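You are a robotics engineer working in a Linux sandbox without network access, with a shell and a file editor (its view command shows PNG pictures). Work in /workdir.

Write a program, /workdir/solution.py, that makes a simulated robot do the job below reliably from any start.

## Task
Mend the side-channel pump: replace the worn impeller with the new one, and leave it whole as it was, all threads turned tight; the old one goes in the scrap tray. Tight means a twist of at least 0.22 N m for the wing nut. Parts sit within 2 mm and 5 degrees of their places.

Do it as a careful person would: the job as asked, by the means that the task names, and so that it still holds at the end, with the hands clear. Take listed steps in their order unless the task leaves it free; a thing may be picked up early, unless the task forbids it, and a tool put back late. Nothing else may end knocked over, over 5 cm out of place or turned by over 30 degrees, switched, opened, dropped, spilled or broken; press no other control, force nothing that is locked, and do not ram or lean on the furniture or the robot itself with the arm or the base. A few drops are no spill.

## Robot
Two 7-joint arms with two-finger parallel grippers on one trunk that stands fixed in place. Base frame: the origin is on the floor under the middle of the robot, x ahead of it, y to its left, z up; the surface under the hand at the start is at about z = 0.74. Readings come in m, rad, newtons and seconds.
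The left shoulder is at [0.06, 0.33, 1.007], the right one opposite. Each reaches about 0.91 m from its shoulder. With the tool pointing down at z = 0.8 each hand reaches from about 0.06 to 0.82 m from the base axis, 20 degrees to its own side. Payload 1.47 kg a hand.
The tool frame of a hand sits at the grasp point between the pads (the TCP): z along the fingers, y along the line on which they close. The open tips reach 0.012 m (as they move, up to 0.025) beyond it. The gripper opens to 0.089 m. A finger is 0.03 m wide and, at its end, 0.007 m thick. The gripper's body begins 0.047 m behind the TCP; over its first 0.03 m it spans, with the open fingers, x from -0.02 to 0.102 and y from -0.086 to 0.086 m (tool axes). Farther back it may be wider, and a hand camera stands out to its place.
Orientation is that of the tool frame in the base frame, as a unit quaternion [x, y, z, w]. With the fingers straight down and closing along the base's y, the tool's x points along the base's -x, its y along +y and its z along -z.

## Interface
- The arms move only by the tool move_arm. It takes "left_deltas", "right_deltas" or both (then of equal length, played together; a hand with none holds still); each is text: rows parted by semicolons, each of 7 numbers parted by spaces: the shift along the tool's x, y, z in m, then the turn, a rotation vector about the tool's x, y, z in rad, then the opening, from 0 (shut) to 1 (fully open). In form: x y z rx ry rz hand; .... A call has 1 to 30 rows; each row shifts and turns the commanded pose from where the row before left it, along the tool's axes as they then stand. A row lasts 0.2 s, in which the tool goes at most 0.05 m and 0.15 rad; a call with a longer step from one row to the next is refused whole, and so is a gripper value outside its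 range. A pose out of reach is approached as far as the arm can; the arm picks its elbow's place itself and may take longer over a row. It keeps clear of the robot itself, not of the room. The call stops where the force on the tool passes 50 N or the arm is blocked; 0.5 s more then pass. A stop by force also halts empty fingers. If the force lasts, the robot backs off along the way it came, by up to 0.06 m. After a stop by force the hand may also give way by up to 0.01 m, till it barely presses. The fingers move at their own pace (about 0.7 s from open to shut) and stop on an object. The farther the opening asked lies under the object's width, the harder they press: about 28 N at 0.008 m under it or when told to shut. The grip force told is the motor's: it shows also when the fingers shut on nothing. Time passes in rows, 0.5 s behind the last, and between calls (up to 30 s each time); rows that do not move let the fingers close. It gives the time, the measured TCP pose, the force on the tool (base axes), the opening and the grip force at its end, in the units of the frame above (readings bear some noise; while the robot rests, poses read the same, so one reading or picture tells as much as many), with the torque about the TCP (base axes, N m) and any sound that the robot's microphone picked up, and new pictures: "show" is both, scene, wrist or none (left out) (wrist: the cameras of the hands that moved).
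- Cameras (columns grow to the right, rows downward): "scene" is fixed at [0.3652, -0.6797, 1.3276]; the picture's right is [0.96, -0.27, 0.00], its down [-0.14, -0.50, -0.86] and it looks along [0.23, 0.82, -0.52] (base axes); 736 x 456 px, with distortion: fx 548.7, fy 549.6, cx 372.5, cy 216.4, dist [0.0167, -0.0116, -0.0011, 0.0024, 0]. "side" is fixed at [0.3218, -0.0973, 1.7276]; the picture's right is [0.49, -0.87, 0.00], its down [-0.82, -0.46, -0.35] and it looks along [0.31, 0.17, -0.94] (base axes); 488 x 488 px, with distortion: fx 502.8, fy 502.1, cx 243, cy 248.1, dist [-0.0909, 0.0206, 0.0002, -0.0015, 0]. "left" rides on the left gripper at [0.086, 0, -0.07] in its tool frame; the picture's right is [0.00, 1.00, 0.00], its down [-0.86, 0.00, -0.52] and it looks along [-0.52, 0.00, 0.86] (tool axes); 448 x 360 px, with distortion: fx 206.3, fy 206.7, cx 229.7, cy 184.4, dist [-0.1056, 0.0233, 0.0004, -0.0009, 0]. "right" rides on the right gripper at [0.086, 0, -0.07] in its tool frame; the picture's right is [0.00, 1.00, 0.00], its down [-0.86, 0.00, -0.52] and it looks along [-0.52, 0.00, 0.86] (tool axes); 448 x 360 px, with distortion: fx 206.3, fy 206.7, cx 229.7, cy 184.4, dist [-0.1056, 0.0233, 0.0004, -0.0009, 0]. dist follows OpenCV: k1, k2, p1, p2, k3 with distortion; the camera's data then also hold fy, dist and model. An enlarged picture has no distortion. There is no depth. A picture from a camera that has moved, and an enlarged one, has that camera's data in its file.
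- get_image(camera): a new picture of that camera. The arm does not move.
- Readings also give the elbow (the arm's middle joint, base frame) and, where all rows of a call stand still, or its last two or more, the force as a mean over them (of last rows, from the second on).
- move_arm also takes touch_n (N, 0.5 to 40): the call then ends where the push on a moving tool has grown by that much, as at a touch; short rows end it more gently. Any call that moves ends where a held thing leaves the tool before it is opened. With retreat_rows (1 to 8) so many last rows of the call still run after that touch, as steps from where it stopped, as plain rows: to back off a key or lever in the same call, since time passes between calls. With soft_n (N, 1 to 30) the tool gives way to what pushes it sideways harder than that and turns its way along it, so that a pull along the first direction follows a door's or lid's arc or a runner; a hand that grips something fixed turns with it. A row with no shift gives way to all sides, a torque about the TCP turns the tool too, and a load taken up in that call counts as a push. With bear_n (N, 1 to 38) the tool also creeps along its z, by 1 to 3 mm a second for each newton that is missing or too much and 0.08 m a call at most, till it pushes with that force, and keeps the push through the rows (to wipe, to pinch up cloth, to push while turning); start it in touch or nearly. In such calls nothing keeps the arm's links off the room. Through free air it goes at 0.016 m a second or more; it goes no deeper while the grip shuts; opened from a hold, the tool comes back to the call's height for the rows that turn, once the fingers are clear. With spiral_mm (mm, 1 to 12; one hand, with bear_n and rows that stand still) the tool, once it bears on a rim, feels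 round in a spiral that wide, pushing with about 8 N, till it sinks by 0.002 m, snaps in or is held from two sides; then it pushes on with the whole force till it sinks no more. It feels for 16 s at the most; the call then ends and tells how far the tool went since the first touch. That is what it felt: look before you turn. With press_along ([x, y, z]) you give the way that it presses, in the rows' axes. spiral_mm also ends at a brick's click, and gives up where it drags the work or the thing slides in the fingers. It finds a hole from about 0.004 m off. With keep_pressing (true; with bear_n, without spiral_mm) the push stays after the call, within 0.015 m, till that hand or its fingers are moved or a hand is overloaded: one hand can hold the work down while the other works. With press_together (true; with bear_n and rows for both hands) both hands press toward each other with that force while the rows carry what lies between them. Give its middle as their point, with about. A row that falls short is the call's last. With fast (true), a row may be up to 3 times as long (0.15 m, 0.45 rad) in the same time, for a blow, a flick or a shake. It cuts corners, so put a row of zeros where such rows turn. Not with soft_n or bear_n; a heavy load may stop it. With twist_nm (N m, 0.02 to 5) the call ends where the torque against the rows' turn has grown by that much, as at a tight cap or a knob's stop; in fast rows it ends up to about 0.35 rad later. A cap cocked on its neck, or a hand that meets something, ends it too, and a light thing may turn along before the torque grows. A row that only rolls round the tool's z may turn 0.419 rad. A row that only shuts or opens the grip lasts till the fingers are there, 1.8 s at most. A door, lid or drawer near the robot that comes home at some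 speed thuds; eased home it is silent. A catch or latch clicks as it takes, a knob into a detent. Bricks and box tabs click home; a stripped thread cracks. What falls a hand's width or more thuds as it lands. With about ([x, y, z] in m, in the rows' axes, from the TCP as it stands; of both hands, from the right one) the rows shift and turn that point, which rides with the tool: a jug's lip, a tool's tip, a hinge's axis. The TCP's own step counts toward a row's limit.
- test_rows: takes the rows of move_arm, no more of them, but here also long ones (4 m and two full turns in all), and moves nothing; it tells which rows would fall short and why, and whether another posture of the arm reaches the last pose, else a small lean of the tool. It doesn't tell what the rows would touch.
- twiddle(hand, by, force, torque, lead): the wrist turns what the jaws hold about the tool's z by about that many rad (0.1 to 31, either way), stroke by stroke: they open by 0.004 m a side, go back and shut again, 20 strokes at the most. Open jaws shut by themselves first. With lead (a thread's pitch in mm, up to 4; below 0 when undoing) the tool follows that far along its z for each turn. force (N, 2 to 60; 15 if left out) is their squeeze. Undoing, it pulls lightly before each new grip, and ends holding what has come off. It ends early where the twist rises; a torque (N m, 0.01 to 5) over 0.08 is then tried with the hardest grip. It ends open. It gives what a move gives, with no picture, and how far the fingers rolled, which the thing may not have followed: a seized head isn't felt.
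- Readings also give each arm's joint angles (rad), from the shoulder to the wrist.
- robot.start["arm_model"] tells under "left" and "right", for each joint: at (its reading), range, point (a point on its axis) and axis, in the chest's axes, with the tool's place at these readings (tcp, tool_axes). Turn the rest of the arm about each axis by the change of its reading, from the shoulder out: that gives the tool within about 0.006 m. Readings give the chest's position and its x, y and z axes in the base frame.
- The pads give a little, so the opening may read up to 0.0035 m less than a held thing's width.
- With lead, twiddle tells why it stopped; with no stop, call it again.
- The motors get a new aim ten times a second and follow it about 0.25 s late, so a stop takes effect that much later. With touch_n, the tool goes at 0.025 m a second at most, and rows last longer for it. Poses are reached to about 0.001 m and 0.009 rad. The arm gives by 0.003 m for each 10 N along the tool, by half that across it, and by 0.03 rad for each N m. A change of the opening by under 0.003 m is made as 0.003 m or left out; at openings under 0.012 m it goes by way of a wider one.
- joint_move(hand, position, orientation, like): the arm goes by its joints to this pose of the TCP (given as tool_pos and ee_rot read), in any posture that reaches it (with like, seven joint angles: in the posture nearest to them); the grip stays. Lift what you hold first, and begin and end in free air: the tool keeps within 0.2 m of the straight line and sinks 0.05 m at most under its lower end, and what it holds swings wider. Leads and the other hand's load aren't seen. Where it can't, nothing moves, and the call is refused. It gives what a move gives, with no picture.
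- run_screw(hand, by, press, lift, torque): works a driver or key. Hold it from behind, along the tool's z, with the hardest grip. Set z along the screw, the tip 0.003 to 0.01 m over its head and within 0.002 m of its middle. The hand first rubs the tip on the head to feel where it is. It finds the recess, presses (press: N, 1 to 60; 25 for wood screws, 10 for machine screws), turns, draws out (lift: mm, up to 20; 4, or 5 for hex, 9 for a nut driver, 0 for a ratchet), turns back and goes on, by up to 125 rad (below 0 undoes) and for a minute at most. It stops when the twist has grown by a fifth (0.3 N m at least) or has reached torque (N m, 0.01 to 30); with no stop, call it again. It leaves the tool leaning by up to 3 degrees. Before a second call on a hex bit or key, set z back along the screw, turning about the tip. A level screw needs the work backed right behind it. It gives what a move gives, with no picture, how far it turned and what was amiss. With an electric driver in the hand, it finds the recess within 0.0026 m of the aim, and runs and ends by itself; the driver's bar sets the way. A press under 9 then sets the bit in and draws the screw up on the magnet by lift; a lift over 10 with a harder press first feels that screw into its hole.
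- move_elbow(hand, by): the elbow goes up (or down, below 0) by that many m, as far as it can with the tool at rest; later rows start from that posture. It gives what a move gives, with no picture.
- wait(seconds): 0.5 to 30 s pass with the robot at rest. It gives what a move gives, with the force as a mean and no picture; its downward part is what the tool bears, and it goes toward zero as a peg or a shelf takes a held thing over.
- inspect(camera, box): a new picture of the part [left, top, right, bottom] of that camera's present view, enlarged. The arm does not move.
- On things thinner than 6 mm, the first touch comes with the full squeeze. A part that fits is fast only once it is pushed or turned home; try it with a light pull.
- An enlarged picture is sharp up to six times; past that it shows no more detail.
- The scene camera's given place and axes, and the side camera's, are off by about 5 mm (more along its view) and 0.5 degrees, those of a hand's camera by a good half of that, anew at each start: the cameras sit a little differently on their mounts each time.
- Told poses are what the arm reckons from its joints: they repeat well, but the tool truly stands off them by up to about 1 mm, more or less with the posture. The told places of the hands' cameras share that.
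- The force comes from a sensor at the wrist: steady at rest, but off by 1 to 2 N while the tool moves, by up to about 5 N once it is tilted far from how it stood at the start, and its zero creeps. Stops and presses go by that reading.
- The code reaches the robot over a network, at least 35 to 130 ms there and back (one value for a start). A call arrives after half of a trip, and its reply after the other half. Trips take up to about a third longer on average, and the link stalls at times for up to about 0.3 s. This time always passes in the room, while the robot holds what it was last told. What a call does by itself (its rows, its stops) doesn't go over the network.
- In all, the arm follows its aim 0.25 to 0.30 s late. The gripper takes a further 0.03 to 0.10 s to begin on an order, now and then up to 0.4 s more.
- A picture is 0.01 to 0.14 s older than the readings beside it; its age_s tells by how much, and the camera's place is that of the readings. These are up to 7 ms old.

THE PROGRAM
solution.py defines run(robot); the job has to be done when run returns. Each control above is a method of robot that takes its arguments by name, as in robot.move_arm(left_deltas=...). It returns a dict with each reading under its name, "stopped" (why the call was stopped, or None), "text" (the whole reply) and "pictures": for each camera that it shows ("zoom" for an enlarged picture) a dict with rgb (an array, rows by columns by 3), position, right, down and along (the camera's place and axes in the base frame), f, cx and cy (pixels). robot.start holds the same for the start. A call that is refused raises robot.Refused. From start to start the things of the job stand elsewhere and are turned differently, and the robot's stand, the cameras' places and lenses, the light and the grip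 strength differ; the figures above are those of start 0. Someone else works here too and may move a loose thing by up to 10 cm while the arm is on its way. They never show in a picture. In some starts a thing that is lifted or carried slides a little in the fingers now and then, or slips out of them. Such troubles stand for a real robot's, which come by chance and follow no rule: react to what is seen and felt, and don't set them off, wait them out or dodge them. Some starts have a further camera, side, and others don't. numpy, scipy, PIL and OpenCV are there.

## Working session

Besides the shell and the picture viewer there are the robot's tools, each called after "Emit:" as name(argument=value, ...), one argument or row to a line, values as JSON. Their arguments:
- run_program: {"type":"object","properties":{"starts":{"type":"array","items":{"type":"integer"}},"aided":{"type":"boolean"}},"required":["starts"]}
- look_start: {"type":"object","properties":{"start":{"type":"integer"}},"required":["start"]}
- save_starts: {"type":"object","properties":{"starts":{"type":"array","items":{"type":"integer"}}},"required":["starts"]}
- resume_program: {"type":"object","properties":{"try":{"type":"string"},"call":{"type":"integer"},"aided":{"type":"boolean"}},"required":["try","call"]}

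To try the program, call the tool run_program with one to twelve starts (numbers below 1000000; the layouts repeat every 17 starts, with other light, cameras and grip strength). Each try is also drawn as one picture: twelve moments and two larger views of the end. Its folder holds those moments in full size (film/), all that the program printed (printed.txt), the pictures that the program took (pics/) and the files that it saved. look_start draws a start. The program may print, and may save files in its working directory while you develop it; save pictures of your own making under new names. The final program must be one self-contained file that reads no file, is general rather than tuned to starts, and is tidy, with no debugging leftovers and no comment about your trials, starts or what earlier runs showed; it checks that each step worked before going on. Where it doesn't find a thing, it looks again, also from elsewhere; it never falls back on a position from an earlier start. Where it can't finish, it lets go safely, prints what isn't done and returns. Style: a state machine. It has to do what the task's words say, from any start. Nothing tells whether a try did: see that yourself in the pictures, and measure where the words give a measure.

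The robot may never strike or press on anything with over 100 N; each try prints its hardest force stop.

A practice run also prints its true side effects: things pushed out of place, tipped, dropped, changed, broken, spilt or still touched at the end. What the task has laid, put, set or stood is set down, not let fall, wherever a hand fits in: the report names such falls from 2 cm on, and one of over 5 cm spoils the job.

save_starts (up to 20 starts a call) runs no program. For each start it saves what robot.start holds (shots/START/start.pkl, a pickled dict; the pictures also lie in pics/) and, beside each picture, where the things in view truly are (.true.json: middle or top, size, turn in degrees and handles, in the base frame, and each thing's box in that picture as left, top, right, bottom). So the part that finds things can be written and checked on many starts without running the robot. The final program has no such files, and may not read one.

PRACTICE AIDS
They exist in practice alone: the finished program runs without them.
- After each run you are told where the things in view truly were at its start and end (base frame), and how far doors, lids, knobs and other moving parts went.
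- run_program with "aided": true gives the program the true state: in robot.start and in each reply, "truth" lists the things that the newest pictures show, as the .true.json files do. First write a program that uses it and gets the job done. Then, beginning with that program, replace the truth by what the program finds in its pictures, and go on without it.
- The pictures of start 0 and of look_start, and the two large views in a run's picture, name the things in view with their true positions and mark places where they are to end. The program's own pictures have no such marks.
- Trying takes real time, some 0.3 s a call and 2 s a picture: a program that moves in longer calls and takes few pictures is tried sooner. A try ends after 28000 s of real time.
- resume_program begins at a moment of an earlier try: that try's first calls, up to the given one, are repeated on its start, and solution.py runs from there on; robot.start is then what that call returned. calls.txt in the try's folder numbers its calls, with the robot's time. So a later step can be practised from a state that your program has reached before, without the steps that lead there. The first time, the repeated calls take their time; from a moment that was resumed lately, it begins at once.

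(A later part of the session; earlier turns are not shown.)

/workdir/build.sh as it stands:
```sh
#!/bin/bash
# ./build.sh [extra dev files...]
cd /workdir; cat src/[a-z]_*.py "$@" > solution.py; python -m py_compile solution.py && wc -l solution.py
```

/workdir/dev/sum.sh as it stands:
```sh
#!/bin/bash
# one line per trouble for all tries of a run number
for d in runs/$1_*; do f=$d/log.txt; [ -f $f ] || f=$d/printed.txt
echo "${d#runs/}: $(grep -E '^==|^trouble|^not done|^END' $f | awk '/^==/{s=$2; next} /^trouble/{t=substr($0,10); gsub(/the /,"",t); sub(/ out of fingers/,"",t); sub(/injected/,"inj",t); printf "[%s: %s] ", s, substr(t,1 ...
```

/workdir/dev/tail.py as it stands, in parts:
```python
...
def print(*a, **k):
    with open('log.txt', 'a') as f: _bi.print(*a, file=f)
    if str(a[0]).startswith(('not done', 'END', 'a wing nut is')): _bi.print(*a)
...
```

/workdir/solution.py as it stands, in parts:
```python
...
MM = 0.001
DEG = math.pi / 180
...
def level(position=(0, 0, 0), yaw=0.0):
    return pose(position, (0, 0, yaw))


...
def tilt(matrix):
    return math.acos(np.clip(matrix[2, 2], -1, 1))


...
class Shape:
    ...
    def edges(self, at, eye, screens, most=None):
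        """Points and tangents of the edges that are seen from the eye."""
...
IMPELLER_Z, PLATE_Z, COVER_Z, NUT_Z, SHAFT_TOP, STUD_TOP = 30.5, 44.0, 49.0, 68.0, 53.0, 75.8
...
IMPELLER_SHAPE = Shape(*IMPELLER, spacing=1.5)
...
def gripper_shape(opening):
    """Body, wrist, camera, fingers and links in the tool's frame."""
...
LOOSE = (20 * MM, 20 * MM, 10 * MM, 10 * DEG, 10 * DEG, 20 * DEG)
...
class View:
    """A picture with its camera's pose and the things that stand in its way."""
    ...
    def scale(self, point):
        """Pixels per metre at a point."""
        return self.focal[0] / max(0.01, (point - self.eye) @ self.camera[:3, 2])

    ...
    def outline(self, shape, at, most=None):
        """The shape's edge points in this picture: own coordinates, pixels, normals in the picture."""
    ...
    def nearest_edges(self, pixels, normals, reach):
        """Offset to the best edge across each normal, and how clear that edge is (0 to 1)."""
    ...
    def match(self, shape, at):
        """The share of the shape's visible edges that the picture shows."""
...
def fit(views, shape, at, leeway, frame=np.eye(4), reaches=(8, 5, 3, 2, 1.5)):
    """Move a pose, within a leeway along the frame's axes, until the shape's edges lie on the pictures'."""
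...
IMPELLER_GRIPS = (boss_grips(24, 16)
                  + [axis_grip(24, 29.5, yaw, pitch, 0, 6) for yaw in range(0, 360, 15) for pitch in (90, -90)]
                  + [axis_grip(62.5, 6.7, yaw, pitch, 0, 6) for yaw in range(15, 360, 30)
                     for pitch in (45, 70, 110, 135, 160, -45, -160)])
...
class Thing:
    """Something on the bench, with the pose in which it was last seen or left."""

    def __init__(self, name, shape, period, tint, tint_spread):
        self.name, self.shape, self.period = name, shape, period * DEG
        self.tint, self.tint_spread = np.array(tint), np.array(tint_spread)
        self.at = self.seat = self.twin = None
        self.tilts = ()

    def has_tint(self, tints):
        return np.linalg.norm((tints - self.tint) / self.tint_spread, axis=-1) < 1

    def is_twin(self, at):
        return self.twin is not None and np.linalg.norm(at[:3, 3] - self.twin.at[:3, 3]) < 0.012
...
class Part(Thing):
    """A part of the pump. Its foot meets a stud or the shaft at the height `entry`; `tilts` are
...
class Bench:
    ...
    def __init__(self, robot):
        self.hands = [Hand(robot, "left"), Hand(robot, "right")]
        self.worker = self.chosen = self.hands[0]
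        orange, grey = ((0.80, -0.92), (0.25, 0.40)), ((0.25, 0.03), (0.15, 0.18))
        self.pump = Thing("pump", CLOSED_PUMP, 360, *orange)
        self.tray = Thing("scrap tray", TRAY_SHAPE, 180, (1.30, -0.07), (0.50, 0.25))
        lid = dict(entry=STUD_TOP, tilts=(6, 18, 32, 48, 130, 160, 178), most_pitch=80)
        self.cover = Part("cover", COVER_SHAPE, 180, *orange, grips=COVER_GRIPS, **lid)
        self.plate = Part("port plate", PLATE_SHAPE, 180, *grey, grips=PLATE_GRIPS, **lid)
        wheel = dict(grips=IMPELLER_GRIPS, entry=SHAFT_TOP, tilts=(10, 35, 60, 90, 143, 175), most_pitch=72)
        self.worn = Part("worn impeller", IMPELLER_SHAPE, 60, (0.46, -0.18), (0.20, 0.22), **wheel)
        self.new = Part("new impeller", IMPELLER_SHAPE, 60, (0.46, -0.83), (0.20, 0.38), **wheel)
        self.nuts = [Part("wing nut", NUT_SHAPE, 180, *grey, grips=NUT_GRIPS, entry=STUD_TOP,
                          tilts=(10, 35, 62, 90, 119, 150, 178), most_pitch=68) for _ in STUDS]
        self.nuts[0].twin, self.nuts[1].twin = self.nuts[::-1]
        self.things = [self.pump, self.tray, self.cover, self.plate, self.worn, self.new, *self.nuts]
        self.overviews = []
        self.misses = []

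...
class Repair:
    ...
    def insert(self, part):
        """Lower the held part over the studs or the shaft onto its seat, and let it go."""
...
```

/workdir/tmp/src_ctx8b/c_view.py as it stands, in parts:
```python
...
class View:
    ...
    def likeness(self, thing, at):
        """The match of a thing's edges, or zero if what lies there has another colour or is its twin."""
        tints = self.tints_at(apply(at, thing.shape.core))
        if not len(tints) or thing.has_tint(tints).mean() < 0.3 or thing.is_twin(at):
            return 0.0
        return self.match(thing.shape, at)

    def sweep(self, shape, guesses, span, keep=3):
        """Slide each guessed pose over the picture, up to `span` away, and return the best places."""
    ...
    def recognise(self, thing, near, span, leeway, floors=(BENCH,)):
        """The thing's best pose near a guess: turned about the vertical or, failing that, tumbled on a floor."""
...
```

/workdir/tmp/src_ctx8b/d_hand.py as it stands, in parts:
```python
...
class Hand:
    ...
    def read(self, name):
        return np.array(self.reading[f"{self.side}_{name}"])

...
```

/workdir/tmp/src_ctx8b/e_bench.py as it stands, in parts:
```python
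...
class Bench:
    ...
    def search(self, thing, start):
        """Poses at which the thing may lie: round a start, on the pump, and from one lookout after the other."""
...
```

```bash
cd /workdir; dev/sum.sh 037; for d in runs/037_*; do echo "$d $(grep MOUNT $d/log.txt | cut -c1-110) | min recog: $(grep -E 'SIGHT .* True' -B3 $d/log.txt | grep recog | sed 's/.*= \([0-9.]*\) .*/\1/' | sort -n | head -3 | tr '\n' ' ') | false sights $(grep -c 'SIGHT .* False' $d/log.txt) | min match $(grep -E 'match v[0-9]+ (NUT|SHAFT|CLOSED)' $d/log.txt | sed 's/.*= //' | sort -n | head -3 | tr '\n' ' ')"; done
```

```text
037_start518: END 383 683.0 real 1159 
037_start607: END 385 656.4 real 1139 
037_start622: END 383 704.3 real 1203 
037_start630: END 400 709.0 real 1185 
037_start633: END 385 688.1 real 1175 
037_start637: END 376 673.8 real 1142 
037_start643: [undo_nuts: wing nut slipped] [fit_cover: fingers didn't close on cover] [fit_cover: cover slipped] END 422 743.0 real 1231 
037_start648: END 383 711.1 real 1181 
037_start655: END 397 687.7 real 1153 
037_start663: [fit_plate: port plate slipped] [fit_cover: cover slipped] END 404 687.5 real 1157 
037_start665: END 379 670.5 real 1127 
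037_start672: END 393 689.9 real 1149 
runs/037_start518    MOUNT [ -0.64   0.63 -14.92  -0.7   -3.6   -1.87] [621.2 150.8 740. ] y0.3 t0.0 | min recog: 0.59 0.64 0.66  | false sights 0 | min match 0.66 0.67 0.68 
runs/037_start607    MOUNT [ 0.03 -1.46 -1.68 -4.23  0.75 -0.22] [620.4 150.2 740. ] y-0.1 t0.0 | min recog: 0.57 0.61 0.64  | false sights 0 | min match 0.65 0.68 0.68 
runs/037_start622    MOUNT [ 3.11  1.06 -3.94 -6.15  3.29 -2.  ] [620.7 150.  740. ] y-0.0 t0.0 | min recog: 0.49 0.57 0.58  | false sights 0 | min match 0.56 0.58 0.58 
runs/037_start630    MOUNT [-1.89 -2.05  6.68  0.94  0.94  1.15] [669.6  50.3 740. ] y-0.2 t0.0 | min recog: 0.57 0.63 0.64  | false sights 0 | min match 0.61 0.62 0.63 
runs/037_start633    MOUNT [-1.16  3.12 -1.72 -0.17  4.52 -1.42] [719.1 249.2 740. ] y0.2 t0.0 | min recog: 0.50 0.67 0.68  | false sights 0 | min match 0.62 0.62 0.63 
runs/037_start637    MOUNT [ 1.17  2.46 -8.67 -2.41  2.8  -4.2 ] [620.5 149.7 740. ] y0.3 t0.0 | min recog: 0.56 0.60 0.61  | false sights 0 | min match 0.61 0.61 0.62 
runs/037_start643    MOUNT [-0.97 -1.69 -0.09  4.34  0.26  1.19] [720.5 198.9 740. ] y0.2 t0.0 | min recog: 0.51 0.63 0.64  | false sights 2 | min match 0.35 0.57 0.58 
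runs/037_start648    MOUNT [-1.05  1.44 -0.34 -2.06 -1.76 -2.44] [620.2 150.6 740. ] y0.0 t0.0 | min recog: 0.54 0.62 0.63  | false sights 0 | min match 0.61 0.63 0.63 
runs/037_start655    MOUNT [ 0.46 -1.65  9.98 -6.   -3.    2.48] [620.6 100.1 740. ] y0.2 t0.0 | min recog: 0.60 0.63 0.65  | false sights 0 | min match 0.59 0.63 0.65 
runs/037_start663    MOUNT [ 2.85  3.98  8.16 -0.29  2.55 -2.08] [619.7 150.6 740. ] y0.1 t0.0 | min recog: 0.63 0.64 0.64  | false sights 0 | min match 0.46 0.67 0.69 
runs/037_start665    MOUNT [-2.41  1.4  -0.34 -2.09  5.3   4.98] [619.2 151.1 740. ] y-0.3 t0.0 | min recog: 0.62 0.64 0.66  | false sights 0 | min match 0.70 0.70 0.70 
runs/037_start672    MOUNT [ 1.46  1.21  0.19 -3.07  1.28 -0.49] [619.7 100.6 740. ] y-0.1 t0.0 | min recog: 0.61 0.63 0.65  | false sights 0 | min match 0.67 0.68 0.68 
```

```bash
cd /workdir && for s in 622 633 643 648; do echo == $s; grep -E 'SIGHT|^==|trouble' -B1 runs/037_start$s/log.txt | grep -E 'recog|SIGHT|^==|trouble' | cut -c1-170; done | head -150
```

```text
== 622
== survey call 0 t=None real 0
     recog v7 pump [620.1 146.  735.9] y0.2 t0.5 = 0.58 (m 0.58)
   SIGHT pump True [619.6 146.1 740. ] y0.2 t0.0 mid [615.2 146.  783.5] low 739.9 [([0.62, 0.15, 0.808], -90.0, 0)]
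== calibrate call 17 t=22.0 real 36
== undo_nuts call 38 t=40.8 real 64
== undo_nuts call 76 t=133.4 real 214
== lift_cover call 115 t=226.4 real 372
     recog v16 cover [620.7 149.4 788.1] y-0.3 t0.7 = 0.65 (m 0.65)
   SIGHT cover True [620.7 149.4 788.1] y-0.3 t0.7 mid [620.7 149.6 807.1] low 787.1 [([0.62, 0.15, 0.808], -90.0, 0)]
== lift_plate call 128 t=247.7 real 410
     recog v17 port plate [621.1 150.  782.8] y179.7 t0.4 = 0.71 (m 0.71)
   SIGHT port plate True [621.1 150.  782.8] y-0.3 t0.4 mid [621.1 150.1 792. ] low 782.4 [([0.62, 0.15, 0.793], -90.0, 0)]
== scrap_worn call 141 t=271.3 real 446
     recog v18 worn impeller [620.9 149.5 769.2] y-0.1 t0.5 = 0.49 (m 0.49)
   SIGHT worn impeller True [620.9 149.5 769.2] y-0.1 t0.5 mid [620.8 149.6 783.2] low 768.9 [([0.62, 0.15, 0.784], -90.0, 0)]
     recog v20 worn impeller [402.1 147.3 744.6] y-14.5 t0.1 = 0.57 (m 0.57)
   SIGHT worn impeller True [403.9 148.  740. ] y-14.5 t0.0 mid [403.9 148.  754. ] low 740.0 [([0.404, 0.151, 0.754], -104.0, 0)]
     recog v22 worn impeller [ 632.7 -205.4  748.7] y-56.6 t0.1 = 0.60 (m 0.60)
   SIGHT worn impeller True [ 634.6 -206.2  744. ] y-56.6 t0.0 mid [ 634.6 -206.2  758. ] low 744.0 [([0.636, -0.204, 0.758], -147.0, 0)]
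     recog v23 scrap tray [ 635.5 -201.1  743.7] y-0.1 t0.4 = 0.79 (m 0.79)
   SIGHT scrap tray True [ 635.8 -200.   740. ] y-0.2 t0.0 mid [ 635.8 -200.   757.5] low 739.9 [([0.64, -0.2, 0.757], -90.0, 0)]
== fit_new call 178 t=342.2 real 560
     recog v25 new impeller [603.9  -5.3 739.8] y106.6 t0.1 = 0.67 (m 0.67)
   SIGHT new impeller True [603.8  -5.2 740. ] y106.6 t0.0 mid [603.8  -5.2 754. ] low 740.0 [([0.603, -0.005, 0.754], -163.0, 0)]
     recog v27 new impeller [620.7 149.9 770.3] y119.5 t0.5 = 0.59 (m 0.59)
   SIGHT new impeller True [620.7 149.9 770.3] y119.5 t0.5 mid [620.6 150.  784.3] low 770.1 [([0.62, 0.15, 0.784], -150.0, 0)]
== fit_plate call 203 t=378.4 real 617
     recog v28 port plate [601.1 360.1 739. ] y18.7 t0.3 = 0.82 (m 0.82)
   SIGHT port plate True [600.8 360.3 740. ] y18.8 t0.0 mid [600.8 360.3 749.2] low 740.0 [([0.6, 0.36, 0.749], -71.0, 0)]
     recog v30 port plate [621.3 149.6 782.7] y-0.2 t0.7 = 0.72 (m 0.72)
   SIGHT port plate True [621.3 149.6 782.7] y-0.2 t0.7 mid [621.2 149.7 791.9] low 781.9 [([0.62, 0.15, 0.793], -90.0, 0)]
== fit_cover call 220 t=407.4 real 659
     recog v31 cover [435.9  15.7 740. ] y-25.1 t0.3 = 0.73 (m 0.73)
   SIGHT cover True [435.9  15.8 740. ] y-25.1 t0.0 mid [435.9  15.8 759. ] low 740.0 [([0.436, 0.016, 0.759], -115.0, 0)]
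     recog v33 cover [621.2 149.7 787.9] y179.5 t1.0 = 0.64 (m 0.64)
   SIGHT cover True [621.2 149.7 787.9] y-0.5 t1.0 mid [621.1 150.1 806.9] low 786.6 [([0.62, 0.151, 0.808], -90.0, 0)]
== run_nuts_on call 238 t=432.7 real 702
     recog v34 wing nut [480.2 151.1 742.4] y81.8 t1.3 = 0.68 (m 0.68)
   SIGHT wing nut True [480.7 149.9 740. ] y-98.6 t0.0 mid [480.7 149.9 750.4] low 740.0 [([0.496, 0.24, 0.75], -98.0, 0), ([0.48, 0.15, 0.75], -98.0, 0)]
== run_nuts_on call 276 t=521.1 real 853
     recog v36 wing nut [495.5 240.2 742. ] y82.2 t0.3 = 0.73 (m 0.73)
   SIGHT wing nut True [496.3 240.6 740. ] y-97.7 t0.0 mid [496.3 240.6 750.4] low 740.0 [([0.496, 0.24, 0.75], -98.0, 0), ([0.62, 0.088, 0.819], 176.0, 0)]
== tighten call 317 t=613.3 real 1006
== tighten call 350 t=659.7 real 1107
== 633
== survey call 0 t=None real 0
     recog v7 pump [716.6 248.  736.9] y0.3 t0.3 = 0.68 (m 0.68)
   SIGHT pump True [716.1 248.  739.9] y0.4 t0.0 mid [711.8 248.  783.4] low 739.9 [([0.72, 0.25, 0.808], -90.0, 0)]
== calibrate call 17 t=17.2 real 27
== undo_nuts call 38 t=34.6 real 53
== undo_nuts call 76 t=129.9 real 205
== lift_cover call 115 t=223.5 real 368
     recog v16 cover [719.  249.2 788.5] y180.0 t0.5 = 0.69 (m 0.69)
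   SIGHT cover True [719.  249.2 788.5] y-0.0 t0.5 mid [719.  249.3 807.5] low 787.9 [([0.72, 0.25, 0.808], -90.0, 0)]
== lift_plate call 128 t=246.4 real 405
     recog v17 port plate [719.3 249.2 783. ] y0.1 t0.2 = 0.77 (m 0.77)
   SIGHT port plate True [719.3 249.2 783. ] y0.1 t0.2 mid [719.3 249.2 792.2] low 782.7 [([0.72, 0.25, 0.793], -90.0, 0)]
== scrap_worn call 141 t=269.2 real 440
     recog v18 worn impeller [719.5 248.8 769.4] y0.2 t0.3 = 0.50 (m 0.50)
   SIGHT worn impeller True [719.5 248.8 769.4] y0.2 t0.3 mid [719.5 248.9 783.4] low 769.2 [([0.72, 0.25, 0.784], -90.0, 0)]
     recog v20 worn impeller [546.5  86.1 733.5] y-19.0 t0.3 = 0.67 (m 0.67)
   SIGHT worn impeller True [543.6  85.9 740. ] y-19.0 t0.0 mid [543.6  85.9 754. ] low 740.0 [([0.541, 0.089, 0.754], -109.0, 0)]
     recog v22 worn impeller [ 745.  -110.3  737.7] y-38.9 t0.3 = 0.68 (m 0.68)
   SIGHT worn impeller True [ 742.3 -109.3  744. ] y-38.8 t0.0 mid [ 742.3 -109.3  758. ] low 744.0 [([0.741, -0.105, 0.758], -129.0, 0)]
     recog v23 scrap tray [ 743.9 -105.2  732.4] y179.9 t1.1 = 0.78 (m 0.78)
   SIGHT scrap tray True [ 742.7 -105.3  740. ] y179.9 t0.0 mid [ 742.7 -105.3  757.5] low 740.0 [([0.74, -0.1, 0.757], -90.0, 0)]
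== fit_new call 178 t=332.2 real 535
     recog v25 new impeller [637.9 118.8 739.8] y31.1 t0.1 = 0.71 (m 0.71)
   SIGHT new impeller True [637.9 118.9 740. ] y31.1 t0.0 mid [637.9 118.9 754. ] low 740.0 [([0.639, 0.12, 0.754], -59.0, 0)]
     recog v27 new impeller [719.6 248.9 769.8] y60.3 t0.2 = 0.69 (m 0.69)
   SIGHT new impeller True [719.6 248.9 769.8] y60.3 t0.2 mid [719.6 248.9 783.8] low 769.6 [([0.72, 0.25, 0.784], -30.0, 0)]
== fit_plate call 200 t=365.5 real 583
     recog v28 port plate [689.9 448.8 738.7] y15.4 t0.1 = 0.83 (m 0.83)
   SIGHT port plate True [689.5 449.  740. ] y15.5 t0.0 mid [689.5 449.  749.2] low 739.9 [([0.691, 0.45, 0.749], -75.0, 0)]
     recog v30 port plate [719.3 249.1 783.1] y-0.1 t0.2 = 0.78 (m 0.78)
   SIGHT port plate True [719.3 249.1 783.1] y-0.1 t0.2 mid [719.3 249.1 792.3] low 782.9 [([0.72, 0.25, 0.793], -90.0, 0)]
== fit_cover call 221 t=394.7 real 627
     recog v31 cover [478.9 194.8 739.6] y-12.9 t0.4 = 0.76 (m 0.76)
   SIGHT cover True [478.9 195.  740. ] y-12.8 t0.0 mid [478.9 195.  759. ] low 740.0 [([0.48, 0.195, 0.759], -103.0, 0)]
     recog v33 cover [718.7 248.7 788.6] y0.1 t0.5 = 0.68 (m 0.68)
   SIGHT cover True [718.7 248.7 788.6] y0.1 t0.5 mid [718.8 248.8 807.6] low 788.1 [([0.72, 0.25, 0.808], -90.0, 0)]
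== run_nuts_on call 239 t=420.2 real 668
     recog v34 wing nut [583.6 238.7 741.6] y83.6 t0.8 = 0.72 (m 0.72)
   SIGHT wing nut True [584.1 238.  740. ] y-96.7 t0.0 mid [584.1 238.  750.4] low 740.0 [([0.584, 0.33, 0.75], -100.0, 0), ([0.585, 0.239, 0.75], -97.0, 0)]
== run_nuts_on call 274 t=507.4 real 819
     recog v36 wing nut [582.6 329.1 741.3] y79.8 t0.3 = 0.71 (m 0.71)
   SIGHT wing nut True [583.  329.4 740. ] y-100.1 t0.0 mid [583.  329.4 750.4] low 740.0 [([0.584, 0.33, 0.75], -100.0, 0), ([0.72, 0.188, 0.819], -173.0, 0)]
== tighten call 314 t=597.2 real 971
== tighten call 347 t=638.6 real 1063
== 643
== survey call 0 t=None real 0
     recog v7 pump [721.6 200.2 741.7] y0.6 t0.3 = 0.65 (m 0.65)
   SIGHT pump True [722.2 200.7 740. ] y0.6 t0.0 mid [717.9 200.6 783.5] low 740.0 [([0.72, 0.2, 0.808], -90.0, 0)]
== calibrate call 17 t=18.1 real 28
== undo_nuts call 38 t=36.1 real 56
trouble: the wing nut slipped out of the fingers
== undo_nuts call 73 t=122.5 real 198
== undo_nuts call 85 t=140.0 real 226
== lift_cover call 124 t=232.5 real 386
     recog v17 cover [720.6 198.3 788.3] y179.8 t1.0 = 0.70 (m 0.70)
   SIGHT cover True [720.6 198.3 788.3] y-0.2 t1.0 mid [720.5 198.6 807.3] low 787.0 [([0.72, 0.2, 0.808], -90.0, 0)]
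== lift_plate call 137 t=253.2 real 420
     recog v18 port plate [720.6 198.5 783.3] y0.0 t0.7 = 0.75 (m 0.75)
   SIGHT port plate True [720.6 198.5 783.3] y0.0 t0.7 mid [720.6 198.6 792.4] low 782.4 [([0.72, 0.2, 0.793], -90.0, 0)]
== scrap_worn call 150 t=274.2 real 453
     recog v19 worn impeller [721.2 198.3 769.9] y-59.8 t0.9 = 0.51 (m 0.51)
   SIGHT worn impeller True [721.2 198.3 769.9] y0.2 t0.9 mid [721.1 198.5 783.9] low 769.4 [([0.72, 0.2, 0.784], -90.0, 0)]
     recog v21 worn impeller [495.1 195.8 736.6] y51.0 t0.4 = 0.65 (m 0.65)
   SIGHT worn impeller True [493.7 195.3 740. ] y-9.1 t0.0 mid [493.7 195.3 754. ] low 740.0 [([0.494, 0.196, 0.754], -99.0, 0)]
     recog v23 worn impeller [ 742.  -150.5  740.9] y-41.9 t0.5 = 0.64 (m 0.64)
   SIGHT worn impeller True [ 740.7 -150.1  744. ] y-42.0 t0.0 mid [ 740.7 -150.1  758. ] low 744.0 [([0.741, -0.15, 0.758], -132.0, 0)]
     recog v24 scrap tray [ 741.1 -150.2  735.6] y0.1 t0.4 = 0.82 (m 0.82)
   SIGHT scrap tray True [ 740.5 -149.8  740. ] y0.1 t0.0 mid [ 740.5 -149.8  757.5] low 740.0 [([0.74, -0.15, 0.757], -90.0, 0)]
== fit_new call 187 t=339.7 real 554
     recog v26 new impeller [609.6  59.8 740.1] y52.4 t0.6 = 0.72 (m 0.72)
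   SIGHT new impeller True [609.6  59.8 740. ] y52.4 t0.0 mid [609.6  59.9 754. ] low 740.0 [([0.609, 0.062, 0.754], -98.0, 0)]
     recog v28 new impeller [720.9 198.5 770.2] y59.9 t0.9 = 0.63 (m 0.63)
   SIGHT new impeller True [720.9 198.5 770.2] y59.9 t0.9 mid [720.8 198.7 784.2] low 769.7 [([0.72, 0.2, 0.784], -90.0, 0)]
== fit_plate call 212 t=374.7 real 607
     recog v29 port plate [674.4 405.1 739.3] y-162.0 t0.7 = 0.84 (m 0.84)
   SIGHT port plate True [674.  405.3 740. ] y18.3 t0.0 mid [674.  405.3 749.2] low 740.0 [([0.673, 0.406, 0.749], -72.0, 0)]
     recog v31 port plate [720.9 197.9 783.1] y-179.8 t0.8 = 0.75 (m 0.75)
   SIGHT port plate True [720.9 197.9 783.1] y0.2 t0.8 mid [720.8 198.  792.3] low 782.4 [([0.72, 0.2, 0.793], -90.0, 0)]
== fit_cover call 233 t=405.5 real 654
     recog v32 cover [539.1 343.7 739.6] y13.6 t0.8 = 0.76 (m 0.76)
   SIGHT cover True [538.9 343.9 740. ] y13.8 t0.0 mid [538.9 343.9 759. ] low 739.9 [([0.539, 0.345, 0.759], -77.0, 0)]
trouble: the fingers didn't close on the cover
== fit_cover call 241 t=420.4 real 673
     recog v33 cover [568.7 354.1 806.6] y42.7 t132.1 = 0.18 (m 0.18)
   SIGHT cover False [([0.586, 0.393, 0.759], -79.0, 0)]
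     recog v36 cover [587.  392.5 740. ] y11.3 t0.8 = 0.73 (m 0.73)
   SIGHT cover True [586.9 392.6 740. ] y11.5 t0.0 mid [586.9 392.7 759. ] low 739.9 [([0.586, 0.393, 0.759], -79.0, 0)]
trouble: the cover slipped out of the fingers
== fit_cover call 257 t=444.2 real 710
     recog v37 cover [643.  287.  739.7] y17.8 t6.7 = 0.00 (m 0.15)
   SIGHT cover False [([0.619, 0.35, 0.759], -94.0, 0)]
     recog v40 cover [619.8 348.7 739.9] y175.9 t0.7 = 0.73 (m 0.73)
   SIGHT cover True [619.7 348.9 740. ] y-4.0 t0.0 mid [619.7 348.9 759. ] low 739.9 [([0.619, 0.35, 0.759], -94.0, 0)]
     recog v42 cover [721.1 197.7 788.5] y179.9 t1.0 = 0.69 (m 0.69)
   SIGHT cover True [721.1 197.7 788.5] y-0.1 t1.0 mid [721.1 198.1 807.5] low 787.3 [([0.72, 0.2, 0.808], -90.0, 0)]
== run_nuts_on call 281 t=478.5 real 767
     recog v43 wing nut [584.  224.8 741.7] y-67.3 t0.2 = 0.71 (m 0.71)
   SIGHT wing nut True [584.5 224.2 740. ] y-67.3 t0.0 mid [584.5 224.2 750.4] low 740.0 [([0.554, 0.134, 0.75], -115.0, 0), ([0.584, 0.225, 0.75], -68.0, 0)]
== run_nuts_on call 319 t=565.5 real 915
     recog v45 wing nut [552.8 132.7 742. ] y65.0 t1.1 = 0.74 (m 0.74)
   SIGHT wing nut True [553.7 133.2 740. ] y-114.7 t0.0 mid [553.7 133.2 750.4] low 740.0 [([0.554, 0.134, 0.75], -115.0, 0), ([0.72, 0.138, 0.819], -177.0, 0)]
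== tighten call 356 t=655.1 real 1062
== tighten call 389 t=698.9 real 1154
== 648
```

```bash
cd /workdir && python - <<'EOF'
import glob,re,collections,numpy as np
D=collections.defaultdict(list)
for f in glob.glob('runs/0[23]*/log.txt'):
    if not re.search(r'runs/(026|030|031|037)_',f): continue
    L=open(f).read().split('\n'); st=None; last=None
    for l in L:
        if l.startswith('=='): st=l.split()[1]
        m=re.search(r'recog v(\d+) ([a-z ]+) \[(.*)\] y\S+ t(\S+) = ([\d.]+)',l)
        if m: last=(m.group(2),float(m.group(5)),float(m.group(4)),float(m.group(3).split()[2]),m.group(1))
        m=re.search(r'SIGHT ([a-z ]+) (True|False)',l)
        if m and last and m.group(2)=='True' and last[2]<4: D[(st,m.group(1),'high' if last[3]>755 else 'low')].append((last[1],f.split('/')[1],last[4]))
for k,v in sorted(D.items()):
    v.sort(); print(k,len(v),'med %.2f'%np.median([x[0] for x in v]),v[:3])
EOF
```

```text
('calibrate', 'pump', 'low') 12 med 0.68 [(0.67, '031_start518', '103'), (0.67, '031_start518', '31'), (0.67, '031_start518', '47')]
('fit_cover', 'cover', 'high') 45 med 0.71 [(0.64, '037_start622', '33'), (0.66, '026_start310', '33'), (0.67, '030_start505', '45')]
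('fit_cover', 'cover', 'low') 57 med 0.78 [(0.73, '026_start310', '31'), (0.73, '037_start622', '31'), (0.73, '037_start643', '36')]
('fit_new', 'new impeller', 'high') 45 med 0.68 [(0.59, '037_start622', '27'), (0.61, '030_start505', '38'), (0.61, '031_start516', '37')]
('fit_new', 'new impeller', 'low') 70 med 0.74 [(0.67, '030_start505', '35'), (0.67, '037_start622', '25'), (0.69, '031_start515', '34')]
('fit_plate', 'port plate', 'high') 46 med 0.77 [(0.72, '037_start622', '30'), (0.73, '026_start310', '30'), (0.74, '026_start306', '34')]
('fit_plate', 'port plate', 'low') 54 med 0.84 [(0.81, '026_start308', '28'), (0.81, '026_start310', '28'), (0.81, '030_start501', '52')]
('lift_cover', 'cover', 'high') 50 med 0.72 [(0.65, '037_start622', '16'), (0.66, '026_start310', '16'), (0.68, '030_start504', '18')]
('lift_cover', 'cover', 'low') 6 med 0.80 [(0.79, '030_start511', '18'), (0.79, '031_start522', '24'), (0.8, '031_start517', '26')]
('lift_plate', 'port plate', 'high') 49 med 0.78 [(0.7, '031_start516', '26'), (0.71, '037_start622', '17'), (0.72, '030_start505', '22')]
('lift_plate', 'port plate', 'low') 7 med 0.84 [(0.82, '030_start503', '19'), (0.82, '030_start505', '26'), (0.83, '031_start516', '27')]
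('run_nuts_on', 'wing nut', 'low') 133 med 0.76 [(0.67, '026_start310', '34'), (0.68, '030_start505', '46'), (0.68, '037_start622', '34')]
('scrap_worn', 'scrap tray', 'low') 45 med 0.81 [(0.75, '026_start310', '23'), (0.75, '030_start502', '76'), (0.75, '037_start655', '23')]
('scrap_worn', 'worn impeller', 'high') 48 med 0.57 [(0.48, '026_start310', '18'), (0.49, '030_start509', '31'), (0.49, '037_start622', '18')]
('scrap_worn', 'worn impeller', 'low') 100 med 0.64 [(0.53, '031_start519', '33'), (0.55, '031_start519', '31'), (0.56, '030_start509', '33')]
('survey', 'pump', 'low') 48 med 0.68 [(0.58, '037_start622', '7'), (0.61, '030_start505', '7'), (0.62, '030_start504', '7')]
('undo_nuts', 'wing nut', 'high') 1 med 0.78 [(0.78, '030_start502', '60')]
('undo_nuts', 'wing nut', 'low') 20 med 0.75 [(0.68, '031_start514', '16'), (0.68, '031_start516', '15'), (0.69, '030_start505', '20')]
```

```bash
cd /workdir && cat tmp/n1.py; ./build.sh; cat > tmp/w1.py <<'EOF'
import sys; sys.path.insert(0,'.'); sys.path.insert(0,'tmp')
from solution import *
import pickle
def load(d,i):
    p=pickle.load(open(f'{d}/v{i:03d}.pkl','rb')); T=np.eye(4); T[:3,:3]=p['R']; T[:3,3]=p['tcp']
    return View(p,p['mount'],[(gripper_shape(round(p['w'],3)),T)],p['bench'])
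def draw(v,shape,at):
    im=np.clip(v.rgb.astype(float)*1.6,0,255).astype(np.uint8)[...,::-1].copy()
    _,px,n=v.outline(shape,at); slack=max(1.0,0.3*MM*v.scale(at[:3,3])); off,cl=v.nearest_edges(px,n,2*slack); q=cl*np.exp(-.5*(off/slack)**2)
    raw=im.copy()
    for (u,w),s in zip(px,q): cv2.circle(im,(int(round(u)),int(round(w))),1,(0,int(255*s),int(255*(1-s))),-1)
    return np.hstack([raw,im])
if __name__=='__main__':
    out=[]
    for d,i,pos in (('runs/037_start622',18,(620.9,149.5,769.2)),('runs/037_start607',18,(620.4,150.2,769.5))):
        v=load(d,i); at=fit([v],IMPELLER_SHAPE,level(np.array(pos)*MM),LOOSE); print(v.match(IMPELLER_SHAPE,at),v.rgb.shape)
        out.append(draw(v,IMPELLER_SHAPE,at))
    w=min(o.shape[1] for o in out); cv2.imwrite('tmp/w1.png',np.vstack([o[:,:w] for o in out]))
EOF
python tmp/w1.py
```

```text
import sys,pickle; sys.path.insert(0,'/workdir')
from solution import *
def load(d,i):
    p=pickle.load(open(f'{d}/v{i:03d}.pkl','rb')); T=np.eye(4); T[:3,:3]=p['R']; T[:3,3]=p['tcp']
    return View(p,p['mount'],[(gripper_shape(round(p['w'],3)),T)],p['bench']),p
class R: start=None
nut=Part("wing nut", NUT_SHAPE, 180, (0.25, 0.03), (0.15, 0.18), grips=NUT_GRIPS, entry=STUD_TOP, tilts=(10, 35, 62, 90, 119, 150, 178), most_pitch=68)
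def draw(v,at,col):
    im=v.rgb.copy(); _,px,_=v.outline(NUT_SHAPE,at)
    for u,w in px: cv2.circle(im,(int(round(u)),int(round(w))),1,col,-1)
    c=v.project(apply(at,NUT_SHAPE.middle))[0].astype(int); r=int(0.028*v.scale(at[:3,3]))
    im=np.pad(im,((r,r),(r,r),(0,0)))[c[1]:c[1]+2*r,c[0]:c[0]+2*r]
    return cv2.resize(im,(300,300))
if __name__=='__main__':
  d='runs/030_start512'; rows=[]
  for i,(x,y,yaw) in ((20,(0.431,0.17,123)),(24,(0.425,0.16,121)),(28,(0.46,0.159,155))):
    vs=[load(d,i)[0],load(d,i+1)[0]]; row=[]
    lying=pose(turn=(119*DEG,0,0))@pose(-NUT_SHAPE.middle)
    c=[level((x,y,BENCH-NUT_SHAPE.lowest(lying)),(yaw+k)*DEG)@lying for k in (0,180)]
    c=[fit(vs,NUT_SHAPE,a,STANDING) for a in c]; true=max(c,key=lambda a:sum(v.match(NUT_SHAPE,a) for v in vs))
    est=vs[0].recognise(nut,level((x,y,BENCH)),0.02,LOOSE)
    print(i,'true',[round(v.match(NUT_SHAPE,true),2) for v in vs],heading(true)/DEG,'est',[round(v.match(NUT_SHAPE,est),2) for v in vs],heading(est)/DEG,tilt(est)/DEG, 'wing axis', est[:3,0].round(2), true[:3,0].round(2), 'axis', est[:3,2].round(2), true[:3,2].round(2))
    rows.append(np.hstack([draw(v,a,col) for v in vs for a,col in ((est,(255,0,0)),(true,(255,255,0)))]))
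  cv2.imwrite('tmp/n1.png',np.vstack(rows)[...,::-1])
1687 solution.py
0.4841454851689912 (358, 448, 3)
0.5729796283941743 (358, 448, 3)
```

View /workdir/tmp/w1.png

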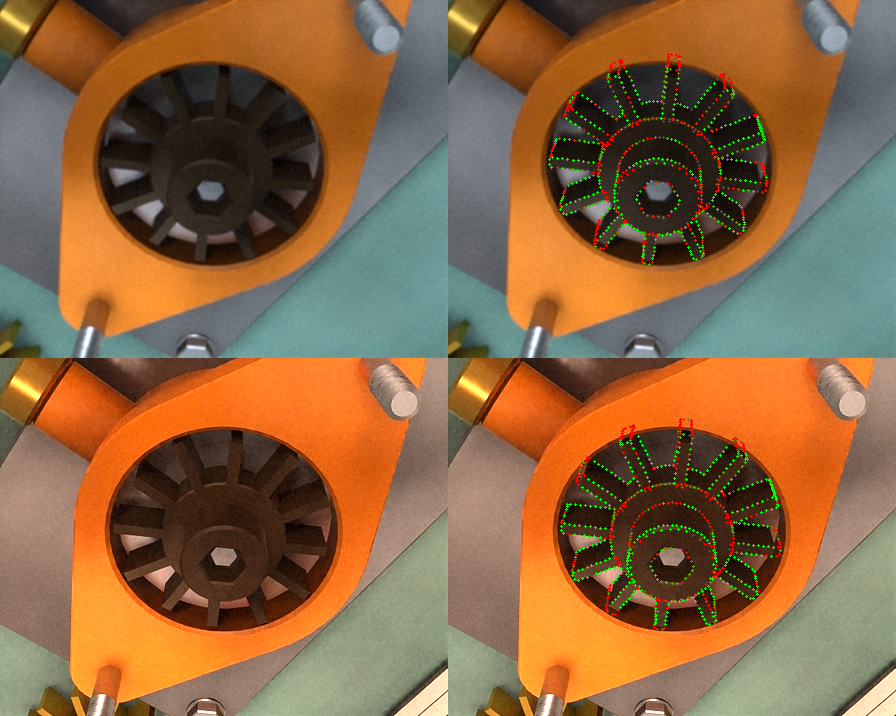

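```bash
cd /workdir && python - <<'EOF'
import glob,re,collections,numpy as np
rows=[]
for f in sorted(glob.glob('runs/0[23]*/log.txt')):
    L=open(f).read().split('\n'); pend=[]
    for l in L:
        m=re.search(r'recog v(\d+) worn impeller \[(.*)\] y\S+ t(\S+) = ([\d.]+) \(m ([\d.]+)',l)
        if m: pend.append((f.split('/')[1],m.group(1),np.array(m.group(2).split(),float),float(m.group(3)),float(m.group(4)),float(m.group(5))))
        m=re.search(r'SIGHT worn impeller (True|False).*\[\(\[(.*?)\], (\S+), (\S+?)\)',l)
        if m:
            tr=np.array(m.group(2).split(','),float)*1e3
            for p in pend: rows.append((*p[:2],round(float(np.linalg.norm(p[2][:2]-tr[:2]))),p[3],m.group(4),p[4],p[5]))
            pend=[]
false=[r for r in rows if r[2]>22]; print(len(rows),len(false))
for r in sorted(false,key=lambda r:-r[5])[:8]: print(r)
print('by raw m'); 
for r in sorted(false,key=lambda r:-r[6])[:5]: print(r)
true=[r for r in rows if r[2]<=22]
print('lowest true')
for r in sorted(true,key=lambda r:r[5])[:16]: print(r)
EOF
ls runs/007_start0 | grep -E 'empty|worn' | head -20
```

```text
298 27
('031_start523', '38', 23, 91.1, '0', 0.26, 0.26)
('023_start216', '70', 26, 89.3, '0', 0.21, 0.21)
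('022_start204', '34', 29, 3.5, '0', 0.15, 0.15)
('030_start510', '27', 26, 3.4, '30', 0.12, 0.12)
('022_start205', '30', 31, 1.3, '7', 0.0, 0.11)
('022_start206', '493', 162, 1.1, '21', 0.0, 0.12)
('022_start209', '32', 194, 0.0, '12', 0.0, 0.15)
('022_start211', '37', 61, 4.6, '21', 0.0, 0.17)
by raw m
('031_start523', '40', 174, 0.0, '0', 0.0, 0.73)
('031_start523', '38', 23, 91.1, '0', 0.26, 0.26)
('023_start216', '70', 26, 89.3, '0', 0.21, 0.21)
('022_start211', '37', 61, 4.6, '21', 0.0, 0.17)
('022_start204', '34', 29, 3.5, '0', 0.15, 0.15)
lowest true
('022_start216', '61', 10, 60.8, '180', 0.11, 0.11)
('022_start209', '30', 11, 3.4, '12', 0.15, 0.15)
('022_start220', '35', 11, 143.8, '13', 0.19, 0.19)
('031_start520', '64', 9, 90.9, '0', 0.24, 0.24)
('026_start310', '18', 1, 0.4, '0', 0.48, 0.48)
('022_start213', '46', 2, 0.6, '0', 0.49, 0.49)
('030_start509', '31', 2, 0.5, '0', 0.49, 0.49)
('037_start622', '18', 1, 0.5, '0', 0.49, 0.49)
('026_start306', '18', 2, 0.6, '0', 0.5, 0.5)
('031_start516', '28', 1, 0.6, '0', 0.5, 0.5)
('037_start633', '18', 1, 0.3, '0', 0.5, 0.5)
('028_start404', '18', 1, 0.3, '0', 0.51, 0.51)
('030_start505', '27', 1, 0.5, '0', 0.51, 0.51)
('031_start515', '26', 2, 0.2, '0', 0.51, 0.51)
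('037_start643', '19', 2, 0.9, '0', 0.51, 0.51)
('022_start213', '48', 3, 0.5, '0', 0.52, 0.52)
empty_860_120.pkl
empty_860_120.png
empty_860_210.pkl
empty_860_210.png
empty_860_30.pkl
empty_860_30.png
empty_860_300.pkl
empty_860_300.png
empty_side.pkl
empty_side.png
worn_870_120.pkl
worn_870_120.png
worn_870_210.pkl
worn_870_210.png
worn_870_30.pkl
worn_870_30.png
worn_870_300.pkl
worn_870_300.png
worn_grip.pkl
worn_grip.png
```

```bash
cd /workdir && python - <<'EOF'
import re
p='src/c_view.py'; s=open(p).read()
s=s.replace("""        return self.match(thing.shape, at)

    def sweep""","""        return self.match(thing.shape, at) / thing.contrast

    def sweep""")
open(p,'w').write(s)
import glob
for p in glob.glob('src/*.py'):
    s=open(p).read(); t=s
    s=s.replace('''    """Something on the bench, with the pose in which it was last seen or left."""

    def __init__(self, name, shape, period, tint, tint_spread):
        self.name, self.shape, self.period = name, shape, period * DEG
''','''    """Something on the bench, with the pose in which it was last seen or left. A dark thing has
    a `contrast` under 1, as pictures show fewer of its edges.
    """

    def __init__(self, name, shape, period, tint, tint_spread, contrast=1.0):
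        self.name, self.shape, self.period, self.contrast = name, shape, period * DEG, contrast
''')
    s=s.replace('''(0.46, -0.18), (0.20, 0.22), **wheel)''','''(0.46, -0.18), (0.20, 0.22), 0.82, **wheel)''')
    if s!=t: open(p,'w').write(s); print(p)
EOF
./build.sh; grep -n contrast solution.py; grep -n "0.82, \*\*wheel" solution.py
cat > tmp/w2.py <<'EOF'
import sys; sys.path.insert(0,'.'); sys.path.insert(0,'tmp')
from w1 import *
import glob,re
wheel = dict(grips=IMPELLER_GRIPS, entry=SHAFT_TOP, tilts=(10, 35, 60, 90, 143, 175), most_pitch=72)
worn = Part("worn impeller", IMPELLER_SHAPE, 60, (0.46, -0.18), (0.20, 0.22), 0.82, **wheel)
for f in sorted(glob.glob('runs/007_start0/empty_860*.pkl')+glob.glob('runs/007_start0/worn_870*.pkl')):
    p=pickle.load(open(f,'rb')); T=np.eye(4); T[:3,:3]=p['R']; T[:3,3]=p['tcp']
    v=View(p,np.load('tmp/cal0.npy')[:6]*0,[(gripper_shape(0.089),T)],np.array([-0.27,-0.07]))
    pump=[t for t in __import__('json').load(open('shots/0/pics/000_left.true.json'))['things'] if 'cover' in t['name']][0]['centre']
    near=level((pump[0],pump[1],0.77))
    at=v.recognise(worn,near,0.02,LOOSE,[0.77]); print(f,(at[:3,3]*1e3).round(1),round(tilt(at)/DEG),round(v.likeness(worn,at),2),round(v.match(worn.shape,at),2))
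EOF
python tmp/w2.py
```

```text
src/e_bench.py
1689 solution.py
392:        return self.match(thing.shape, at) / thing.contrast
847:    a `contrast` under 1, as pictures show fewer of its edges.
850:    def __init__(self, name, shape, period, tint, tint_spread, contrast=1.0):
851:        self.name, self.shape, self.period, self.contrast = name, shape, period * DEG, contrast
933:        self.worn = Part("worn impeller", IMPELLER_SHAPE, 60, (0.46, -0.18), (0.20, 0.22), 0.82, **wheel)
runs/007_start0/empty_860_120.pkl [596.8 162.8 779.9] 5 0.0 0.14
runs/007_start0/empty_860_210.pkl [593.6 159.1 775.3] 6 0.0 0.11
runs/007_start0/empty_860_30.pkl [595.6 160.8 767.3] 5 0.0 0.11
runs/007_start0/empty_860_300.pkl [600.6 150.8 769.5] 3 0.0 0.12
runs/007_start0/worn_870_120.pkl [620.5 153.2 768.9] 1 0.8 0.65
runs/007_start0/worn_870_210.pkl [617.  153.2 769.3] 0 0.72 0.59
runs/007_start0/worn_870_30.pkl [620.6 149.3 769.2] 0 0.72 0.59
runs/007_start0/worn_870_300.pkl [617.  149.5 769.4] 0 0.72 0.59
```

```bash
cd /workdir && python - <<'EOF'
import glob,re,collections,numpy as np
D=collections.defaultdict(list)
for f in glob.glob('runs/0[23]*/log.txt'):
    if not re.search(r'runs/(026|028|029|030|031|037)_',f): continue
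    st=None; L=open(f).read().split('\n')
    for i,l in enumerate(L):
        if l.startswith('=='): st=l.split()[1]
        m=re.search(r'match v(\d+) (\S+) .* = ([\d.]+)',l)
        if m and not (i+1<len(L) and re.search(r'match v%s %s'%(m.group(1),m.group(2)),L[i+1])): D[(st,m.group(2))].append((float(m.group(3)),f.split('/')[1][:3]+f.split('/')[1][9:],m.group(1)))
for k,v in sorted(D.items(),key=str):
    v.sort(); print(k,len(v),'med %.2f'%np.median([x[0] for x in v]),v[:5])
EOF
grep -n -E 'match v[0-9]+ (NUT|SHAFT|CLOSED).*= 0.(35|46)' -B2 -A3 runs/037_start643/log.txt runs/037_start663/log.txt | cut -c1-220
```

```text
('calibrate', 'CLOSED_PUMP') 366 med 0.65 [(0.24, '031518', '14'), (0.25, '031518', '30'), (0.25, '031518', '46'), (0.25, '031518', '62'), (0.26, '031518', '102')]
('fit_cover', 'COVER_SHAPE') 47 med 0.71 [(0.66, '030504', '43'), (0.66, '031516', '43'), (0.67, '037643', '41'), (0.68, '026308', '32'), (0.68, '026310', '32')]
('fit_new', 'IMPELLER_SHAPE') 47 med 0.75 [(0.68, '037622', '26'), (0.69, '026310', '26'), (0.7, '030505', '37'), (0.7, '030509', '41'), (0.7, '031516', '36')]
('fit_new', 'SHAFT_SHAPE') 48 med 0.82 [(0.71, '028404', '24'), (0.74, '026310', '24'), (0.74, '030506', '39'), (0.74, '037643', '25'), (0.76, '031515', '33')]
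('fit_plate', 'PLATE_SHAPE') 48 med 0.70 [(0.6, '037622', '29'), (0.62, '030504', '40'), (0.65, '026306', '33'), (0.66, '026310', '29'), (0.66, '030509', '44')]
('run_nuts_on', 'NUT_SHAPE') 100 med 0.72 [(0.26, '030502', '95'), (0.26, '031513', '50'), (0.61, '030503', '47'), (0.63, '030504', '54'), (0.66, '037622', '35')]
('tighten', 'NUT_SHAPE') 188 med 0.81 [(0.73, '037622', '41'), (0.74, '026308', '40'), (0.75, '026306', '44'), (0.75, '037622', '38'), (0.75, '037622', '40')]
('undo_nuts', 'NUT_SHAPE') 104 med 0.79 [(0.24, '031523', '15'), (0.72, '031515', '17'), (0.72, '031516', '16'), (0.73, '030505', '15'), (0.73, '037622', '14')]
runs/037_start643/log.txt-394-    #329 585.5 l travel<start_thread n8 p[720.3 262.3 877.3] u219.9 l0.2 F[ 0.  -0.4 -0.5] Tz-0.01 w16.8 e4 j[ 0.1  0.8 -0. ] 
runs/037_start643/log.txt-395-   view 46 #331 left measure_in_hand<_inhand j[ 0.13  0.77 -0.04  1.19  0.03  1.18  0.69]
runs/037_start643/log.txt:396:     match v46 NUT_SHAPE [719.4 261.8 848.1] y33.9 t0.2 = 0.35
runs/037_start643/log.txt-397-     match v46 NUT_SHAPE [717.2 260.3 848.7] y33.9 t0.3 = 0.70
runs/037_start643/log.txt-398-     IN HAND True wing nut [-3.57 -0.03 28.13] askew 0.5
runs/037_start643/log.txt-399-    #332 588.0 l settle<line_up n2 p[723.7 263.3 847.5] u219.9 l0.2 F[ 0.  -0.3 -0.4] Tz0.0 w16.8 e4 j[ 0.1  0.8 -0. ] 
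--
runs/037_start663/log.txt-368-    #307 532.9 l travel<start_thread n5 p[620.3 213.2 877.4] u219.8 l0.2 F[ 1.2 -1.  -0.9] Tz0.0 w16.8 e16 j[0.1 0.4 0.2] 
runs/037_start663/log.txt-369-   view 39 #309 left measure_in_hand<_inhand j[ 0.06  0.43  0.17  1.75 -0.09  0.97  0.75]
runs/037_start663/log.txt:370:     match v39 NUT_SHAPE [619.3 213.5 849.8] y27.2 t0.7 = 0.46
runs/037_start663/log.txt-371-     match v39 NUT_SHAPE [619.6 213.6 850.1] y18.0 t0.4 = 0.79
runs/037_start663/log.txt-372-     IN HAND True wing nut [-0.14 -0.31 26.99] askew 0.6
runs/037_start663/log.txt-373-    #310 535.2 l settle<line_up n2 p[618.9 212.2 845.7] u219.9 l0.2 F[ 0.6 -1.  -0.3] Tz0.0 w16.8 e17 j[0.1 0.5 0.2] 
```

```bash
cd /workdir && ./build.sh && awk 'length>120' solution.py | wc -l && grep -c -i -E 'truth|pickle|open\(' solution.py; python -m pyflakes solution.py 2>&1 | head; md5sum solution.py; cp -r src tmp/src_ctx9a
```

```text
1689 solution.py
0
0
python3.13: No module named pyflakes
ef64885ae192bcd598c79049d7938bff  solution.py
```

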